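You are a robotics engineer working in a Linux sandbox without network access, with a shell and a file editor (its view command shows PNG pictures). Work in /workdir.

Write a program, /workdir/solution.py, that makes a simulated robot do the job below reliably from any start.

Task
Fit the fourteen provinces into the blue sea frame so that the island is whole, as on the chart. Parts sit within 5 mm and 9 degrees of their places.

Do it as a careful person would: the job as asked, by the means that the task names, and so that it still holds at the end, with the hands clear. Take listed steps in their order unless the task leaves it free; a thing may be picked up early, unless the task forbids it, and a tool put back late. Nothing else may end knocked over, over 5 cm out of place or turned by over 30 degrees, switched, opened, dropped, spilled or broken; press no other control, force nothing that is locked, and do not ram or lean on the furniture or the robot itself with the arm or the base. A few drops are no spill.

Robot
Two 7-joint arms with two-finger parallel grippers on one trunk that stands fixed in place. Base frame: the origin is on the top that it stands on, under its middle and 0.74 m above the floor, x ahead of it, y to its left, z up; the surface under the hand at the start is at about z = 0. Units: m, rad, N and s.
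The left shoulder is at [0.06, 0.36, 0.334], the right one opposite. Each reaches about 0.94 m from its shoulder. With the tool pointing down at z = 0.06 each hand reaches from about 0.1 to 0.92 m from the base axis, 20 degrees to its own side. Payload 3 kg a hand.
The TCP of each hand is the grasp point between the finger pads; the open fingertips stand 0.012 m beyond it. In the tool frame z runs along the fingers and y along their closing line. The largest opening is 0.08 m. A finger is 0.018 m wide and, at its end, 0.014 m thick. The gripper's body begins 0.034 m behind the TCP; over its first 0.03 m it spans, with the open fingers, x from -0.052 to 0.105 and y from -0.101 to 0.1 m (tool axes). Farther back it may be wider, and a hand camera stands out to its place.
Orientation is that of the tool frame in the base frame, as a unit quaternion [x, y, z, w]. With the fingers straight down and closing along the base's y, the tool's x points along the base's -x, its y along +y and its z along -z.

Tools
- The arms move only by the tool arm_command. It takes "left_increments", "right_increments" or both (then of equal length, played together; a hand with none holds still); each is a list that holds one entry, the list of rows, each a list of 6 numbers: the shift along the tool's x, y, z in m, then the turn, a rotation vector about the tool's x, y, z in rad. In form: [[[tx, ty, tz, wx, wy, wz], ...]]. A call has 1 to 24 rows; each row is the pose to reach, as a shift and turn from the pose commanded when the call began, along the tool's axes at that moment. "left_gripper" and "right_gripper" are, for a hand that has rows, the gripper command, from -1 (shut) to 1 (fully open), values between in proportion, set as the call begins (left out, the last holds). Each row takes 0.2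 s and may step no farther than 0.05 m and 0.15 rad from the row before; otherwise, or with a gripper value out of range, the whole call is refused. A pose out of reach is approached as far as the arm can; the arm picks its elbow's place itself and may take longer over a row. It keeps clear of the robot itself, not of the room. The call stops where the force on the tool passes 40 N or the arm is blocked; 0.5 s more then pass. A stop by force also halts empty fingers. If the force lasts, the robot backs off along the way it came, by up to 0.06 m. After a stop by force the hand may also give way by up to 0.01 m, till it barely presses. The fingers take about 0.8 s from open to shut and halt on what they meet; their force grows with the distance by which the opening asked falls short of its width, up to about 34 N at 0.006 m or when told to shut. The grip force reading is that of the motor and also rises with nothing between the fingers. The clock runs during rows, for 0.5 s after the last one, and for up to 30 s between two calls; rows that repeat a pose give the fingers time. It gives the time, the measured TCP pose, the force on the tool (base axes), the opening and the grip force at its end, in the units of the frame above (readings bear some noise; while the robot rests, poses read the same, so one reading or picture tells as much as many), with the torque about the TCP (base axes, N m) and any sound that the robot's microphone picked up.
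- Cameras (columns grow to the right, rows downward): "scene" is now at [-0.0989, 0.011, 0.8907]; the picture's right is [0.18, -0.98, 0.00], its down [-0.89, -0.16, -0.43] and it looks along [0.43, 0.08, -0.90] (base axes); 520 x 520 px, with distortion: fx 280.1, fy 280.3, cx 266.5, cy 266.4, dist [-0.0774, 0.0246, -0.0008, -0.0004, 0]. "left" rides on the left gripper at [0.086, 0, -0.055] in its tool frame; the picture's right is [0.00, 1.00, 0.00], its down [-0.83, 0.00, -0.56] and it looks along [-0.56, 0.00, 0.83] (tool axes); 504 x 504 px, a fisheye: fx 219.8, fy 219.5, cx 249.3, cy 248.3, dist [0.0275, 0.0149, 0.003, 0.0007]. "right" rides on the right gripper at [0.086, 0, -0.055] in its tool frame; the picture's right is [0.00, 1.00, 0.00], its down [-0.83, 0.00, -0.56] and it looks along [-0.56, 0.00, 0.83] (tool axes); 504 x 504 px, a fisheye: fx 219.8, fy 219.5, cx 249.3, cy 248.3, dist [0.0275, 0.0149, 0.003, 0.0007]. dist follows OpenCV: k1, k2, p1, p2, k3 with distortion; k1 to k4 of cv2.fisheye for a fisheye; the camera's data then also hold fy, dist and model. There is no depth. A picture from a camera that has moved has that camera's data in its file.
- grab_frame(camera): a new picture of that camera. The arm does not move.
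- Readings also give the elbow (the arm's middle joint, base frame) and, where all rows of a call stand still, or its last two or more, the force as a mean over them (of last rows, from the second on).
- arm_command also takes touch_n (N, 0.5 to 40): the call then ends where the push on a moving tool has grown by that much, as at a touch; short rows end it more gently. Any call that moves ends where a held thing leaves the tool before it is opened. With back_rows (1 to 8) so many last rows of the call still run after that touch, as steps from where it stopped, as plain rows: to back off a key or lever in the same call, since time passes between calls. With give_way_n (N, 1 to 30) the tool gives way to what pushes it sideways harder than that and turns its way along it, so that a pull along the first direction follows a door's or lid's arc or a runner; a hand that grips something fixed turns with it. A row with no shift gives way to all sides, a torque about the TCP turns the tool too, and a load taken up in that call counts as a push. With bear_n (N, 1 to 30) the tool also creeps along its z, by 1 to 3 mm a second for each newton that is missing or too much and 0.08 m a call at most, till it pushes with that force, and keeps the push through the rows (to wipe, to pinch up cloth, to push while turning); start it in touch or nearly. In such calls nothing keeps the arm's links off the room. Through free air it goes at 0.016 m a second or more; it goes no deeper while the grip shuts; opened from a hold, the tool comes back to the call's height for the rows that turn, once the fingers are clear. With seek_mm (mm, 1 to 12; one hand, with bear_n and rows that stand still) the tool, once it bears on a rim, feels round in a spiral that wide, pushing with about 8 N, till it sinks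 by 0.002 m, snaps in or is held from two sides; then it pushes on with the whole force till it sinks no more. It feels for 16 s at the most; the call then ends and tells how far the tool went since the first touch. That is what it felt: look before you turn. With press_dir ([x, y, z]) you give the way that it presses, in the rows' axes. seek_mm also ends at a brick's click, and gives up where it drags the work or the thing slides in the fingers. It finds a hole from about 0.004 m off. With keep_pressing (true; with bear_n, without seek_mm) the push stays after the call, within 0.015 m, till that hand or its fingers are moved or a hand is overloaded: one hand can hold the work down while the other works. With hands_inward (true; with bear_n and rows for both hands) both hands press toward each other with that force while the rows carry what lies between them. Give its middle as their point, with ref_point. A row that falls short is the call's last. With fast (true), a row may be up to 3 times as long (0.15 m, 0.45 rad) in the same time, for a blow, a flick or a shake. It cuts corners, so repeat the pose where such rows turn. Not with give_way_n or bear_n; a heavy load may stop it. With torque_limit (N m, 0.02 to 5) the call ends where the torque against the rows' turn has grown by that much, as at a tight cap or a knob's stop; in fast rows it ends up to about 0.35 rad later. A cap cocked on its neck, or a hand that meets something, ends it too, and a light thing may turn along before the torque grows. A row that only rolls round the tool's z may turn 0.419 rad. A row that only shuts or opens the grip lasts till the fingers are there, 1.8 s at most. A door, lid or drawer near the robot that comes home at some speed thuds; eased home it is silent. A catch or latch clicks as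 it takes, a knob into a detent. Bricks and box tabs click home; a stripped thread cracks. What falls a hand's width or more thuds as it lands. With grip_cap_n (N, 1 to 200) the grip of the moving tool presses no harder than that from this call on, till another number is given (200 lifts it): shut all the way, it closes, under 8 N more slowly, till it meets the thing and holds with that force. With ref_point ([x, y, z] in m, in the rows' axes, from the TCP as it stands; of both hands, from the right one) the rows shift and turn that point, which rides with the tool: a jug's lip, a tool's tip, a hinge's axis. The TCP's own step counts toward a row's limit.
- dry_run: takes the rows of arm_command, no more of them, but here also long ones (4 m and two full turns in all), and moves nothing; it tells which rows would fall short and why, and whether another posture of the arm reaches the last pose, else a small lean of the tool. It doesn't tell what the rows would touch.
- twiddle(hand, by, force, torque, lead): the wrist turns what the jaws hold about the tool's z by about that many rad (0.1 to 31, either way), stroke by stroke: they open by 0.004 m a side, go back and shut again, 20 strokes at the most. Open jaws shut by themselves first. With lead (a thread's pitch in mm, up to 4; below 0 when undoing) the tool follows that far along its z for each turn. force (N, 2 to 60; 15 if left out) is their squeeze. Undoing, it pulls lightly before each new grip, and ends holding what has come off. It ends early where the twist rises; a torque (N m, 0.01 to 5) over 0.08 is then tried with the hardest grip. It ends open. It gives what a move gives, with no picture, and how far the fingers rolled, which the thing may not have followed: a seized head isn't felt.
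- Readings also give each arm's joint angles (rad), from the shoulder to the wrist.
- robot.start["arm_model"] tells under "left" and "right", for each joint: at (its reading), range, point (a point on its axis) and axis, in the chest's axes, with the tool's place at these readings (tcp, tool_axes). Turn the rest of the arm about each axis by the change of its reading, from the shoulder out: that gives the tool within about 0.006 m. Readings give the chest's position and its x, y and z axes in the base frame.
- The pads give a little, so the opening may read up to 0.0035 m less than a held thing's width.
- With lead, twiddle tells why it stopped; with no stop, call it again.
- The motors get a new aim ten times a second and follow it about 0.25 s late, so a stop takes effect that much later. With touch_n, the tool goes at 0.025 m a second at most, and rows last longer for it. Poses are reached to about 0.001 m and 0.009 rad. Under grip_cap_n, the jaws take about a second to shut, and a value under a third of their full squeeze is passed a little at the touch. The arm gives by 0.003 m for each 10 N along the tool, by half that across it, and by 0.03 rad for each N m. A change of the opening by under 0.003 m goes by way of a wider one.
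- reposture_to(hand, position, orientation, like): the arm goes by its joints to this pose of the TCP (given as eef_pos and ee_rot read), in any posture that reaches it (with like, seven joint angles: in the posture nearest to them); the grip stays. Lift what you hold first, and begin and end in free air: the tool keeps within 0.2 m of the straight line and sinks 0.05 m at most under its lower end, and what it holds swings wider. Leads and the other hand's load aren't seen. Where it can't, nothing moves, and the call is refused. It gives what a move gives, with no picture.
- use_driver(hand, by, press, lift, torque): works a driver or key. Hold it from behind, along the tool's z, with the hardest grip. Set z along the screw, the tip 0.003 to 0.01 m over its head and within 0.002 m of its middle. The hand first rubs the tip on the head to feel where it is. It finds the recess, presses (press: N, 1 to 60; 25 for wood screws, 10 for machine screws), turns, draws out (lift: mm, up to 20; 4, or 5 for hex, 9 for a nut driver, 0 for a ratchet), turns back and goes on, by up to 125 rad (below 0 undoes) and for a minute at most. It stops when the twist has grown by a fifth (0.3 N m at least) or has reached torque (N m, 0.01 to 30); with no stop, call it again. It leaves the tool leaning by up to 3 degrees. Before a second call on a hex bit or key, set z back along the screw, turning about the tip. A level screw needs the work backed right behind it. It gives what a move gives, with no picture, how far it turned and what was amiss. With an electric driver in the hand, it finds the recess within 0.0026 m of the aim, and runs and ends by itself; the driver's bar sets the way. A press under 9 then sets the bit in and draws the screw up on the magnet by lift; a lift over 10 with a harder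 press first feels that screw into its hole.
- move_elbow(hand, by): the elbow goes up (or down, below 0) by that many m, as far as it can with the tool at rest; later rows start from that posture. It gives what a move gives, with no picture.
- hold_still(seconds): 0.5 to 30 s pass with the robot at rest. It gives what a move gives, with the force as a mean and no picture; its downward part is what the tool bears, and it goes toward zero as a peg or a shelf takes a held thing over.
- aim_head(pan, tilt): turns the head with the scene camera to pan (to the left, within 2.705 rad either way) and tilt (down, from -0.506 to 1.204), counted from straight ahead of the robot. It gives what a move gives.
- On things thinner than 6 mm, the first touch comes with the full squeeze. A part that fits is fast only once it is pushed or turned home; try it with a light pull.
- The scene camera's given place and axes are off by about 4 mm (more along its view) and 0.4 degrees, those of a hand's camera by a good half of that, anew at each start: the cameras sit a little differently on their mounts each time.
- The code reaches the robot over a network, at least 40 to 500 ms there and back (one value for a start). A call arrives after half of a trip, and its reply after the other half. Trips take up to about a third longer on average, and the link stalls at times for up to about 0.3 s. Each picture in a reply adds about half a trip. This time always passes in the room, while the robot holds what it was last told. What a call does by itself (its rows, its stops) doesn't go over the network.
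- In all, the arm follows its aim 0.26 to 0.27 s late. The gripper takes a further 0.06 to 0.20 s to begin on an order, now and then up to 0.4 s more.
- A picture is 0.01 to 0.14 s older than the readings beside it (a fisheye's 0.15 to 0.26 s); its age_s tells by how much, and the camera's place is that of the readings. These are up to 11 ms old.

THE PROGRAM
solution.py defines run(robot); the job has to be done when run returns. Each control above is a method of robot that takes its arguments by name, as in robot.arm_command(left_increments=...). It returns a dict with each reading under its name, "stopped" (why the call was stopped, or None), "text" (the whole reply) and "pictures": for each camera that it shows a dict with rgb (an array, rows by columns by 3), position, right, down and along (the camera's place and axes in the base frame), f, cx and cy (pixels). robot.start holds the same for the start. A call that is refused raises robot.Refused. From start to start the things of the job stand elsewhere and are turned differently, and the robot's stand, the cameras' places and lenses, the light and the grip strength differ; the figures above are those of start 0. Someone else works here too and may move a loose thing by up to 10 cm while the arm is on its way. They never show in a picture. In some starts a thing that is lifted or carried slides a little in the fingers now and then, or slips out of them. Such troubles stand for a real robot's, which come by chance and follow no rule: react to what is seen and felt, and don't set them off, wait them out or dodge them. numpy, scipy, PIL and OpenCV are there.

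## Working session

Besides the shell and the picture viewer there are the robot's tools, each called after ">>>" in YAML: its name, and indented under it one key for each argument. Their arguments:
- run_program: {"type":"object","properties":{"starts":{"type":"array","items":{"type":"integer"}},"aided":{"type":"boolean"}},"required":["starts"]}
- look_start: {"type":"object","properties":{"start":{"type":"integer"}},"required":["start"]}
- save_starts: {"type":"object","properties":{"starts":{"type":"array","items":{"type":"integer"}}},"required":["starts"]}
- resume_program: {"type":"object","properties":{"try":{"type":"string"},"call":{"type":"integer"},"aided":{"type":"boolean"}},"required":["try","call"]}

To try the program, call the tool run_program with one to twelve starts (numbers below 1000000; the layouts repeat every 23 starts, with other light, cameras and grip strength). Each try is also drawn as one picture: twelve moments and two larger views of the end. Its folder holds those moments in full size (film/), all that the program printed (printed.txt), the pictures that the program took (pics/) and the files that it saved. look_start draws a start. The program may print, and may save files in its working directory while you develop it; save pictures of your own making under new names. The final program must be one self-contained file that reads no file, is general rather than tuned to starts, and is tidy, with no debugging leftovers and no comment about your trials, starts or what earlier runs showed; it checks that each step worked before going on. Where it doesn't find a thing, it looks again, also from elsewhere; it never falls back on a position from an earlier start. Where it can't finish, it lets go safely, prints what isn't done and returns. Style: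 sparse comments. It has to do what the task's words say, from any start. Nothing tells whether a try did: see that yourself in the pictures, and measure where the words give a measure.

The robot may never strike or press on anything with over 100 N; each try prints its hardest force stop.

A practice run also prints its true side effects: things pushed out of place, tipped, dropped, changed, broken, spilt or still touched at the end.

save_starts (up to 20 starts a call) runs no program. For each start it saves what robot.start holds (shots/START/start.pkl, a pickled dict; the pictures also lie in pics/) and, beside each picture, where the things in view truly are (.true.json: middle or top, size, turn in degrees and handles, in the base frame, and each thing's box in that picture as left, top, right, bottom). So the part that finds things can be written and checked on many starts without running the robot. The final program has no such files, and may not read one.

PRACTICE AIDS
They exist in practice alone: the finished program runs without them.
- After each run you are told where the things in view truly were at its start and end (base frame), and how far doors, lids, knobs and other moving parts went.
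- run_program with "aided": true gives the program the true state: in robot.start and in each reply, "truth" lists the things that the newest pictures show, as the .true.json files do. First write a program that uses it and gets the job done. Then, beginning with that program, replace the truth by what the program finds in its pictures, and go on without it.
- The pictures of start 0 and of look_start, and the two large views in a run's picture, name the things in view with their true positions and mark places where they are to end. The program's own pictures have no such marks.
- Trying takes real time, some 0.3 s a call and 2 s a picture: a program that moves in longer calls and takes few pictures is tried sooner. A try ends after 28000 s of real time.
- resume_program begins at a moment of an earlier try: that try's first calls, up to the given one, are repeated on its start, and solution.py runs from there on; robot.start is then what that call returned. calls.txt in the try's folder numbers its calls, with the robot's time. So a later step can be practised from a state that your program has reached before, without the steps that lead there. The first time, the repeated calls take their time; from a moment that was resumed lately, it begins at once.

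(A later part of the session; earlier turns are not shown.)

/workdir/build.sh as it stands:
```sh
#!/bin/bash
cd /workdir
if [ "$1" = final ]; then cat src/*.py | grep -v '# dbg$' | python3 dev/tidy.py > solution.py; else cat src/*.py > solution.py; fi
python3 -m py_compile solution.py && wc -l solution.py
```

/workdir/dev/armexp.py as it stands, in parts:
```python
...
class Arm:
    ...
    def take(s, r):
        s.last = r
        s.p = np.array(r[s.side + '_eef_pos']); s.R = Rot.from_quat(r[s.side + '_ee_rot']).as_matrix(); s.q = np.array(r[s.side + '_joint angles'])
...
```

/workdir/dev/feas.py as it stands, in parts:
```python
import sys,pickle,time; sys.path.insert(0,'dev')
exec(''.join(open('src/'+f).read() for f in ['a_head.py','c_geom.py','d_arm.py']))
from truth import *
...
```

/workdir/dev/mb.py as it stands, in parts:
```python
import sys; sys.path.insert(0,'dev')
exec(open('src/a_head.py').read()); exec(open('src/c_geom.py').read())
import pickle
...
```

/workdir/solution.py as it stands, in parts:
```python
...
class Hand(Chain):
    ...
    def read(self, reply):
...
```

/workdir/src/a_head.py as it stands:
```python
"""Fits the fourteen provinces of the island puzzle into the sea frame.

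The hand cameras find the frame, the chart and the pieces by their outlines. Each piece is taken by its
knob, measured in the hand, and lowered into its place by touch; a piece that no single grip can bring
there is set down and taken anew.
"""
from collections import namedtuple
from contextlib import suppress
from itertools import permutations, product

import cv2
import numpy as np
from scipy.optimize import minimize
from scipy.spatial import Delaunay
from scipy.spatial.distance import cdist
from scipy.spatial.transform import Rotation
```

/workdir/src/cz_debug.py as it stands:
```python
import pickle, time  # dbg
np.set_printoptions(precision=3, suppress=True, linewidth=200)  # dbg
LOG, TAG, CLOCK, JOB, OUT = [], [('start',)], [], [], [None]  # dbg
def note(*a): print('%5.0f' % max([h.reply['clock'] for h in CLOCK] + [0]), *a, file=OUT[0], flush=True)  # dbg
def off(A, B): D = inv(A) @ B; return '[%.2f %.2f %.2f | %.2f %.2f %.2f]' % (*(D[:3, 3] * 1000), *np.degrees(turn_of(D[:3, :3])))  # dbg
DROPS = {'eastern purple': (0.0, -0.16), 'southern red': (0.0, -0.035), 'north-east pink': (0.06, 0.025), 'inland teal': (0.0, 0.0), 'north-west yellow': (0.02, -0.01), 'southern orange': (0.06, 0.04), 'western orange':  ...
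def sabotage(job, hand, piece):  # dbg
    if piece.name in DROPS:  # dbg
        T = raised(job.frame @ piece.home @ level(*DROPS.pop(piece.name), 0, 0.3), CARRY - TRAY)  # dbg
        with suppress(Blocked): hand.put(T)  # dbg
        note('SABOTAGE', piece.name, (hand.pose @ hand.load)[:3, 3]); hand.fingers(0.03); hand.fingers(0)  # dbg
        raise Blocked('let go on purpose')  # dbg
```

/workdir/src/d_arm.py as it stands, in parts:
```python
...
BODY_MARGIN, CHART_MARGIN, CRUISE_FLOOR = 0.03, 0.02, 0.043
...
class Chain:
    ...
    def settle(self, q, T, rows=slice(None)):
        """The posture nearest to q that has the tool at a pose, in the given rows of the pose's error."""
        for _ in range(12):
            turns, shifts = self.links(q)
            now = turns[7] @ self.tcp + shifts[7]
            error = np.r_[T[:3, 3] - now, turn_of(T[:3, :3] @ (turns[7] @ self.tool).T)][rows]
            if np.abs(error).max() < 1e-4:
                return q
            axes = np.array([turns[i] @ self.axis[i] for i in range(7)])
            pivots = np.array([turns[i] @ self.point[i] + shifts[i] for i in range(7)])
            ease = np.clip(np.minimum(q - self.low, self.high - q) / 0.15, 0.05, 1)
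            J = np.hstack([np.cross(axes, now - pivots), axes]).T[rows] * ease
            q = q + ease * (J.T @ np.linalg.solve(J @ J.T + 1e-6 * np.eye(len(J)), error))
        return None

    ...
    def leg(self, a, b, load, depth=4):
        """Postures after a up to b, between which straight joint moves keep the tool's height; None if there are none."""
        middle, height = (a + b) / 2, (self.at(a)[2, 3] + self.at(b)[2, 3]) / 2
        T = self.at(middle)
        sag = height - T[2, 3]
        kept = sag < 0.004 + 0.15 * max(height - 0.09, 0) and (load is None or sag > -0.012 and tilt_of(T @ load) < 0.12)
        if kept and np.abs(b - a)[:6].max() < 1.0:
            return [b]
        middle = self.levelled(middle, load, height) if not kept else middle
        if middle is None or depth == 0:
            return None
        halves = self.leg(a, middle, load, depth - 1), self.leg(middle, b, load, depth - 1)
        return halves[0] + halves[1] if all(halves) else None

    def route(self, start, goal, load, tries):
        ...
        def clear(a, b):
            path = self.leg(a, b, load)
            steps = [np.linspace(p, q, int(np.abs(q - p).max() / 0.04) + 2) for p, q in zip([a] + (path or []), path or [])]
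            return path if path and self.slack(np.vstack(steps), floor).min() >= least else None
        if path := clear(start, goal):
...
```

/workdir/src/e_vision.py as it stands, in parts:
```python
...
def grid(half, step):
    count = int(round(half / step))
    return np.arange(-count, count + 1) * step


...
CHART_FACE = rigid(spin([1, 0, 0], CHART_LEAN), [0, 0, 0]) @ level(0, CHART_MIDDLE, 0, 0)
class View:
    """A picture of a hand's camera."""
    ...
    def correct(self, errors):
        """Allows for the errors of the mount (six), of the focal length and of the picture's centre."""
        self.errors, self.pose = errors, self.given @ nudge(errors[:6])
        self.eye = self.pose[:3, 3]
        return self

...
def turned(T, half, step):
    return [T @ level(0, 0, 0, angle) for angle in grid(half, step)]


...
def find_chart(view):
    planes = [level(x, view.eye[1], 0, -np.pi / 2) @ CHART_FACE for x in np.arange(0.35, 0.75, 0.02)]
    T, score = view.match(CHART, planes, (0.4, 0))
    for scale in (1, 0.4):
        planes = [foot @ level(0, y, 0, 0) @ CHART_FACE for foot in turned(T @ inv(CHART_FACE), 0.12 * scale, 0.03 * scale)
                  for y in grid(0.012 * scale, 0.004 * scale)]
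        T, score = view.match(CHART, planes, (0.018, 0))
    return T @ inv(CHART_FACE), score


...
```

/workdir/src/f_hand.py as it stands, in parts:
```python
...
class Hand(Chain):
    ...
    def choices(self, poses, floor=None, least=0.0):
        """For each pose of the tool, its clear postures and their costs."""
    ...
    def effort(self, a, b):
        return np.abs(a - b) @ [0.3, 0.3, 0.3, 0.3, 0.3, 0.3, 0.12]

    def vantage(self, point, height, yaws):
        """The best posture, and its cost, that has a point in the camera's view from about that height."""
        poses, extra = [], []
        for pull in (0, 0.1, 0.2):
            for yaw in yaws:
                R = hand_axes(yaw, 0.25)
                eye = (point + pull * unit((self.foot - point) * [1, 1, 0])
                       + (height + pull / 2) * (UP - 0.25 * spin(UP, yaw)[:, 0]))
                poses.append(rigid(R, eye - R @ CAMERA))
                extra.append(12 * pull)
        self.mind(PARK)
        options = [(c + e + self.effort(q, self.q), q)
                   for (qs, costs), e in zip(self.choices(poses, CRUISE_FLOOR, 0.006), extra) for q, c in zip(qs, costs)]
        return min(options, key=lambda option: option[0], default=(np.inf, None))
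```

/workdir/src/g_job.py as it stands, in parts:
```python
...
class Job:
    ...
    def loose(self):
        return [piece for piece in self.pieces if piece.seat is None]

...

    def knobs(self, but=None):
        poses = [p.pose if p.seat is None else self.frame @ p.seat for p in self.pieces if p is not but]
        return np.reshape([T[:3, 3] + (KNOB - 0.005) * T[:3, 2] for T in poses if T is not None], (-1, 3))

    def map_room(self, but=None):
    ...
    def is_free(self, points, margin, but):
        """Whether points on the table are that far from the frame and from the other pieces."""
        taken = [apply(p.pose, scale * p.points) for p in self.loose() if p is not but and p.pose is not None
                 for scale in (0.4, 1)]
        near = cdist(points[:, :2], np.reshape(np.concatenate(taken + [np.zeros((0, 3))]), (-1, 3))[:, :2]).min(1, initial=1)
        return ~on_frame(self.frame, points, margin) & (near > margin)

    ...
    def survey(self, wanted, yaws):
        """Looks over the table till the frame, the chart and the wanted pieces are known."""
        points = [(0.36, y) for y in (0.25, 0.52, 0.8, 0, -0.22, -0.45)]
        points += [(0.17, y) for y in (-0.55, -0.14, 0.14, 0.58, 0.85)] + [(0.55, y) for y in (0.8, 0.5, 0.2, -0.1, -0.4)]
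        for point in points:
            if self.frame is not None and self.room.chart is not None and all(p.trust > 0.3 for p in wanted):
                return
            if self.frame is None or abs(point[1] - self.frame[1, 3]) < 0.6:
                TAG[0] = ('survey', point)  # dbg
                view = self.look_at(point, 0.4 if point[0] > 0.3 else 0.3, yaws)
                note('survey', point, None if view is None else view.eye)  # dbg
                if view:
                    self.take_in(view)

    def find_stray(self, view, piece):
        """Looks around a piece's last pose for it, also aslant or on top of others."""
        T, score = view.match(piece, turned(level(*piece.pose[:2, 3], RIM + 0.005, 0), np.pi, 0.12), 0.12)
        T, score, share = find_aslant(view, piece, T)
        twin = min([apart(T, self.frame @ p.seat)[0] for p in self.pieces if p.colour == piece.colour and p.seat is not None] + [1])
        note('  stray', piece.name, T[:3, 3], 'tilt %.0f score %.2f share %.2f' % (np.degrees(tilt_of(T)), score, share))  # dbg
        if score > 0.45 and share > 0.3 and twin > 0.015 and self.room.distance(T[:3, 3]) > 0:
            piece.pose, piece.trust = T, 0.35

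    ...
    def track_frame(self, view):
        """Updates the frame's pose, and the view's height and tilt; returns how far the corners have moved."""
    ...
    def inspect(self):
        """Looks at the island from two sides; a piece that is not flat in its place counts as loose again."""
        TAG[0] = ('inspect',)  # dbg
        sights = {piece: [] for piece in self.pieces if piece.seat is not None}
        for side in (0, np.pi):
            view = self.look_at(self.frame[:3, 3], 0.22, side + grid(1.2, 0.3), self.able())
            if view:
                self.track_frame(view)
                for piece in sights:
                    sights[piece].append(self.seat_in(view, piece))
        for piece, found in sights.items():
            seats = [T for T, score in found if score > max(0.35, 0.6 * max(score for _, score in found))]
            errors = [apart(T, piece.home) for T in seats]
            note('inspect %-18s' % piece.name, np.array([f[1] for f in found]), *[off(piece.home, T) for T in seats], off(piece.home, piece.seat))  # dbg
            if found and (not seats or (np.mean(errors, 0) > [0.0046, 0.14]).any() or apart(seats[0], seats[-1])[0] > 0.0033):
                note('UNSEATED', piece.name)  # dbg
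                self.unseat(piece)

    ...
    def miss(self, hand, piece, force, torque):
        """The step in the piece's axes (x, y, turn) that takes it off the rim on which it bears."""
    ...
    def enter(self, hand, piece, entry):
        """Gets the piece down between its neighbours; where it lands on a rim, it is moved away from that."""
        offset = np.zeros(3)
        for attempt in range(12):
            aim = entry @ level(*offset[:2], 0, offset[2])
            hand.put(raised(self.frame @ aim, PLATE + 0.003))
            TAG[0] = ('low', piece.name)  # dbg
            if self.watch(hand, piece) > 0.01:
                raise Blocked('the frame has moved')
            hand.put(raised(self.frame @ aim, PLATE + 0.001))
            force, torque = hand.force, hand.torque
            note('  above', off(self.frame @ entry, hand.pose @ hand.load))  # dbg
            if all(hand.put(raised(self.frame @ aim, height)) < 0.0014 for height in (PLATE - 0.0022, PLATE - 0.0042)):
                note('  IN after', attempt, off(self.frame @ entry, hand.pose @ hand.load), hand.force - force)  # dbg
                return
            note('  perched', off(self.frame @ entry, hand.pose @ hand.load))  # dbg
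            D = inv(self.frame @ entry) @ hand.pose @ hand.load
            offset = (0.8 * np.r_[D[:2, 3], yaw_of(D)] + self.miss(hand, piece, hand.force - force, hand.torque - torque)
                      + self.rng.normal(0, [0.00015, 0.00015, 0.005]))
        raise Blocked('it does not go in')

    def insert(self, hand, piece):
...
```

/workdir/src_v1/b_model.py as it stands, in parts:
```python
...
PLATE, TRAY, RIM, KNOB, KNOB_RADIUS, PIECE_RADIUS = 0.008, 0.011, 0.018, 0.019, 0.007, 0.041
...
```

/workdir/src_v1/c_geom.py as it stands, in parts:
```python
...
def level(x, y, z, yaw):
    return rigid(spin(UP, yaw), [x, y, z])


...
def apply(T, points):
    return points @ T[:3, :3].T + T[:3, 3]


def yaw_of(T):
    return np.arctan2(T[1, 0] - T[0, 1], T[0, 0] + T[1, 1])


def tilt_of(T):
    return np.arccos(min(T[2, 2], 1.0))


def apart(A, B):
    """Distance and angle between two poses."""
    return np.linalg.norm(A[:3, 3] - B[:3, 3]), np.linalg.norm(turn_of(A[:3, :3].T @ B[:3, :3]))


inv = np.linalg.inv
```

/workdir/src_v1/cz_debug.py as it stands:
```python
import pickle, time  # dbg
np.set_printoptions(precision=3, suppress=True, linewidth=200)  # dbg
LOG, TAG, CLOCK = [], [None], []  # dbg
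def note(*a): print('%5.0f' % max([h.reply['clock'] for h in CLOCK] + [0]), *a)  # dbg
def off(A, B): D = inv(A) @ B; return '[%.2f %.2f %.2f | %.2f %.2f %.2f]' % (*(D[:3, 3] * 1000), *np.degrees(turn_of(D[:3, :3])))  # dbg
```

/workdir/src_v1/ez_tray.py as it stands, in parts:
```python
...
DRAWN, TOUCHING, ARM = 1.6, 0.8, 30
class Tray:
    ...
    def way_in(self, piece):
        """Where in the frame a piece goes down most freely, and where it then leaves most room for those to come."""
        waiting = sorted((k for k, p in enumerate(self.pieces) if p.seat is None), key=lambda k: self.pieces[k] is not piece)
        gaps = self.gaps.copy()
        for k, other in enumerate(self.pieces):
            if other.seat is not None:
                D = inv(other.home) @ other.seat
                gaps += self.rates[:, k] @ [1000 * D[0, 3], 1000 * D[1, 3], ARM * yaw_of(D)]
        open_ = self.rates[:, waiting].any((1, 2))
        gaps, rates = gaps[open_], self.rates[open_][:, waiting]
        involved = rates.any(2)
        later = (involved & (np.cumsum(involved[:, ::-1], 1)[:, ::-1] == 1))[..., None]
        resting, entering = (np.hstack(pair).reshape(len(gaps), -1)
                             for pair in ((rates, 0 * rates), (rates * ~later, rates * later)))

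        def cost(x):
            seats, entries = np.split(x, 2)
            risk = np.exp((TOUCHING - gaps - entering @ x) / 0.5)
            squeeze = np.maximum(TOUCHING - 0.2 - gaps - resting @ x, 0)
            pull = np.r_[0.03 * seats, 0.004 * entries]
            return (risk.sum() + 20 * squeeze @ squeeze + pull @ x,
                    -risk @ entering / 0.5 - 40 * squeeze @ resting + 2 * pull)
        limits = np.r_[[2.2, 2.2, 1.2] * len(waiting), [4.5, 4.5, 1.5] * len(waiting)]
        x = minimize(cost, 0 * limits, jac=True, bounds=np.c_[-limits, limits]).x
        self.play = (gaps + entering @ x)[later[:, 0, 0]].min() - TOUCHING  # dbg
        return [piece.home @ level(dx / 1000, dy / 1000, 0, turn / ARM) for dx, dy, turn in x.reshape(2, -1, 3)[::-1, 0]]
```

```bash
cd /workdir && sed -i '/sabotage(self, hand, piece)/d' src/g_job.py && python3 - <<'E'
p='/workdir/src/cz_debug.py'; s=open(p).read()
open('/workdir/dev/sabotage.txt','w').write(s[s.index('DROPS ='):])
open(p,'w').write(s[:s.index('DROPS =')])
E
cat > dev/tidy.py <<'E'
import ast,re,sys
src=re.sub(r'\n{4,}','\n\n\n',sys.stdin.read()).rstrip('\n')+'\n'
lines=src.split('\n'); tree=ast.parse(src); out=[]; prev=None; at=0
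for node in tree.body:
    start=node.lineno-1
    while start>0 and lines[start-1].startswith('#'): start-=1
    blanks=sum(1 for l in lines[at:start] if not l.strip())
    big=isinstance(node,(ast.FunctionDef,ast.ClassDef)) or isinstance(prev,(ast.FunctionDef,ast.ClassDef))
    out+=['']*(2 if big else min(blanks,1))+lines[start:node.end_lineno]
    at,prev=node.end_lineno,node
src='\n'.join(out)+'\n'
for i,l in enumerate(out,1):
    if len(l)>120: print('long',i,len(l),l.strip()[:70],file=sys.stderr)
    if re.search(r'\b(note|LOG|TAG|CLOCK|JOB|OUT|pickle|dbg|truth|sabotage)\b|\.reply|\boff\(',l): print('debug',i,l,file=sys.stderr)
names={}
for n in ast.walk(ast.parse(src)):
    if isinstance(n,(ast.FunctionDef,ast.ClassDef)): names.setdefault(n.name,0)
    if isinstance(n,ast.Name): names[n.id]=names.get(n.id,0)+isinstance(n.ctx,ast.Load)
    if isinstance(n,ast.Attribute): names[n.attr]=names.get(n.attr,0)+isinstance(n.ctx,ast.Load)
    if isinstance(n,ast.alias): names.setdefault(n.asname or n.name,0)
print('unused',[k for k,v in names.items() if not v],file=sys.stderr)
sys.stdout.write(src)
E
./build.sh final; python3 -m pyflakes solution.py 2>&1 | head; ls runs/017_start2
```

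```text
1374 solution.py
python3.13: No module named pyflakes
calls.txt
film
film.png
log.pkl
notes.txt
pics
printed.txt
solution.pylong 314 122 """Postures after a up to b, between which straight joint moves keep t
long 318 121 kept = sag < 0.004 + 0.15 * max(height - 0.09, 0) and (load is None or
long 334 124 steps = [np.linspace(p, q, int(np.abs(q - p).max() / 0.04) + 2) for p,
long 570 123 planes = [foot @ level(0, y, 0, 0) @ CHART_FACE for foot in turned(T @
long 646 125 waiting = sorted((k for k, p in enumerate(self.pieces) if p.seat is No
long 668 121 return [piece.home @ level(dx / 1000, dy / 1000, 0, turn / ARM) for dx
long 803 121 for (qs, costs), e in zip(self.choices(poses, CRUISE_FLOOR, 0.006), ex
long 895 125 near = cdist(points[:, :2], np.reshape(np.concatenate(taken + [np.zero
long 937 122 points += [(0.17, y) for y in (-0.55, -0.14, 0.14, 0.58, 0.85)] + [(0.
long 950 132 twin = min([apart(T, self.frame @ p.seat)[0] for p in self.pieces if p
long 1066 126 if found and (not seats or (np.mean(errors, 0) > [0.0046, 0.14]).any()
long 1236 121 offset = (0.8 * np.r_[D[:2, 3], yaw_of(D)] + self.miss(hand, piece, ha
unused ['run', '_', 'attempt']
```

```bash
cd /workdir && python3 - <<'E'
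def sub(f,*pairs):
    p='/workdir/src/'+f; s=open(p).read()
    for a,b in pairs:
        assert s.count(a)==1,(f,a,s.count(a))
        s=s.replace(a,b)
    open(p,'w').write(s)
sub('d_arm.py',
('''"""Postures after a up to b, between which straight joint moves keep the tool's height; None if there are none."""''','''"""Postures after a up to b, between which straight joint moves keep the tool's height; or None."""'''),
('''        kept = sag < 0.004 + 0.15 * max(height - 0.09, 0) and (load is None or sag > -0.012 and tilt_of(T @ load) < 0.12)
''','''        steady = load is None or sag > -0.012 and tilt_of(T @ load) < 0.12
        kept = steady and sag < 0.004 + 0.15 * max(height - 0.09, 0)
'''),
('''            path = self.leg(a, b, load)
            steps = [np.linspace(p, q, int(np.abs(q - p).max() / 0.04) + 2) for p, q in zip([a] + (path or []), path or [])]
''','''            path = self.leg(a, b, load) or []
            steps = [np.linspace(p, q, int(np.abs(q - p).max() / 0.04) + 2) for p, q in zip([a] + path, path)]
'''))
sub('e_vision.py',
('''        planes = [foot @ level(0, y, 0, 0) @ CHART_FACE for foot in turned(T @ inv(CHART_FACE), 0.12 * scale, 0.03 * scale)
                  for y in grid(0.012 * scale, 0.004 * scale)]
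''','''        feet = turned(T @ inv(CHART_FACE), 0.12 * scale, 0.03 * scale)
        planes = [foot @ level(0, y, 0, 0) @ CHART_FACE for foot in feet for y in scale * grid(0.012, 0.004)]
'''))
sub('ez_tray.py',
('''        waiting = sorted((k for k, p in enumerate(self.pieces) if p.seat is None), key=lambda k: self.pieces[k] is not piece)
''','''        waiting = [k for k, other in enumerate(self.pieces) if other.seat is None and other is not piece]
        waiting.insert(0, self.pieces.index(piece))
'''),
('''        return [piece.home @ level(dx / 1000, dy / 1000, 0, turn / ARM) for dx, dy, turn in x.reshape(2, -1, 3)[::-1, 0]]
''','''        seat, entry = x.reshape(2, -1, 3)[:, 0] / [1000, 1000, ARM]
        return [piece.home @ level(dx, dy, 0, turn) for dx, dy, turn in (entry, seat)]
'''))
sub('f_hand.py',
('''        options = [(c + e + self.effort(q, self.q), q)
                   for (qs, costs), e in zip(self.choices(poses, CRUISE_FLOOR, 0.006), extra) for q, c in zip(qs, costs)]
''','''        options = [(cost + more + self.effort(q, self.q), q)
                   for choice, more in zip(self.choices(poses, CRUISE_FLOOR, 0.006), extra) for q, cost in zip(*choice)]
'''))
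sub('g_job.py',
('''    def knobs(self, but=None):
        poses = [p.pose if p.seat is None else self.frame @ p.seat for p in self.pieces if p is not but]
        return np.reshape([T[:3, 3] + (KNOB - 0.005) * T[:3, 2] for T in poses if T is not None], (-1, 3))
''','''    def known(self, but=None):
        """The pieces that have been seen, with their poses."""
        return [(piece, piece.pose if piece.seat is None else self.frame @ piece.seat)
                for piece in self.pieces if piece is not but and piece.pose is not None]

    def knobs(self, but=None):
        return np.reshape([T[:3, 3] + (KNOB - 0.005) * T[:3, 2] for _, T in self.known(but)], (-1, 3))
'''),
('''        taken = [apply(p.pose, scale * p.points) for p in self.loose() if p is not but and p.pose is not None
                 for scale in (0.4, 1)]
        near = cdist(points[:, :2], np.reshape(np.concatenate(taken + [np.zeros((0, 3))]), (-1, 3))[:, :2]).min(1, initial=1)
''','''        taken = [apply(T, scale * piece.points)[:, :2] for piece, T in self.known(but) for scale in (0.4, 1)]
        near = cdist(points[:, :2], np.vstack([np.zeros((0, 2)), *taken])).min(1, initial=1)
'''),
('''        points = [(0.36, y) for y in (0.25, 0.52, 0.8, 0, -0.22, -0.45)]
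        points += [(0.17, y) for y in (-0.55, -0.14, 0.14, 0.58, 0.85)] + [(0.55, y) for y in (0.8, 0.5, 0.2, -0.1, -0.4)]
        for point in points:
''','''        rows = ((0.36, (0.25, 0.52, 0.8, 0, -0.22, -0.45)), (0.17, (-0.55, -0.14, 0.14, 0.58, 0.85)),
                (0.55, (0.8, 0.5, 0.2, -0.1, -0.4)))
        for point in ((x, y) for x, ys in rows for y in ys):
'''),
('''        twin = min([apart(T, self.frame @ p.seat)[0] for p in self.pieces if p.colour == piece.colour and p.seat is not None] + [1])
''','''        twin = any(other.colour == piece.colour and other.trust and apart(T, pose)[0] < 0.02
                   for other, pose in self.known(piece))
'''),
("share > 0.3 and twin > 0.015 and","share > 0.3 and not twin and"),
('''            if found and (not seats or (np.mean(errors, 0) > [0.0046, 0.14]).any() or apart(seats[0], seats[-1])[0] > 0.0033):
''','''            flat = seats and apart(seats[0], seats[-1])[0] < 0.0033
            if found and not (flat and (np.mean(errors, 0) < [0.0046, 0.14]).all()):
'''),
('''            offset = (0.8 * np.r_[D[:2, 3], yaw_of(D)] + self.miss(hand, piece, hand.force - force, hand.torque - torque)
                      + self.rng.normal(0, [0.00015, 0.00015, 0.005]))
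''','''            step = self.miss(hand, piece, hand.force - force, hand.torque - torque)
            offset = 0.8 * np.r_[D[:2, 3], yaw_of(D)] + step + self.rng.normal(0, [0.00015, 0.00015, 0.005])
'''),
("for attempt in range(12):","for _ in range(12):"),("note('  IN after', attempt,","note('  IN after', _,"))
sub('a_head.py',
('''there is set down and taken anew.
''','''there is first slid or set down where it is easier to take.
'''))
E
./build.sh final; ./build.sh
cat > dev/t24.py <<'E'
# a moved frame: does track_frame find it again from a near view?
exec(open('/workdir/dev/rep.py').read().rsplit('if __name__',1)[0])
rng=np.random.default_rng(0); OUT[:]=[open('/dev/null','w')]
class J(Job):
    def __init__(self): pass
for d in sys.argv[1:]:
    L=pickle.load(open(d+'/log.pkl','rb')); o=[]
    for e in L:
        if e['tag'][0]=='over':
            v=View(e['pic'],e['gap'],e['tool']).correct(e['errors']); j=J(); a=rng.uniform(0,7); r=rng.uniform(0.005,0.1)
            j.frame=e['frame']@level(r*np.cos(a),r*np.sin(a),0,rng.uniform(-.5,.5))
            try: j.track_frame(v); o.append('%.1f'%(apart(j.frame,e['frame'])[0]*1e3))
            except Blocked: o.append('X')
    print(d,*o)
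E
python3 dev/t24.py runs/016_start{1,7,9,12}
```

```text
1382 solution.py
1440 solution.py
runs/016_start1 0.2 0.6 0.6 0.4 0.9 0.8 0.7 0.5 0.3 0.3 0.9 1.0 0.8 0.1 0.5
runs/016_start7 0.5 0.9 0.9 1.0 0.3 1.1 0.6 0.4 0.1 0.7 0.3 0.6 0.5 0.6
runs/016_start9 1.1 0.5 1.0 0.6 1.5 0.7 0.9 0.9 1.6 0.7 0.4 0.4 0.2 0.2
runs/016_start12 0.4 0.6 0.4 0.6 0.5 0.9 0.3 0.8 1.2 0.6 0.6 0.8 0.4 0.6unused ['run', '_']
```

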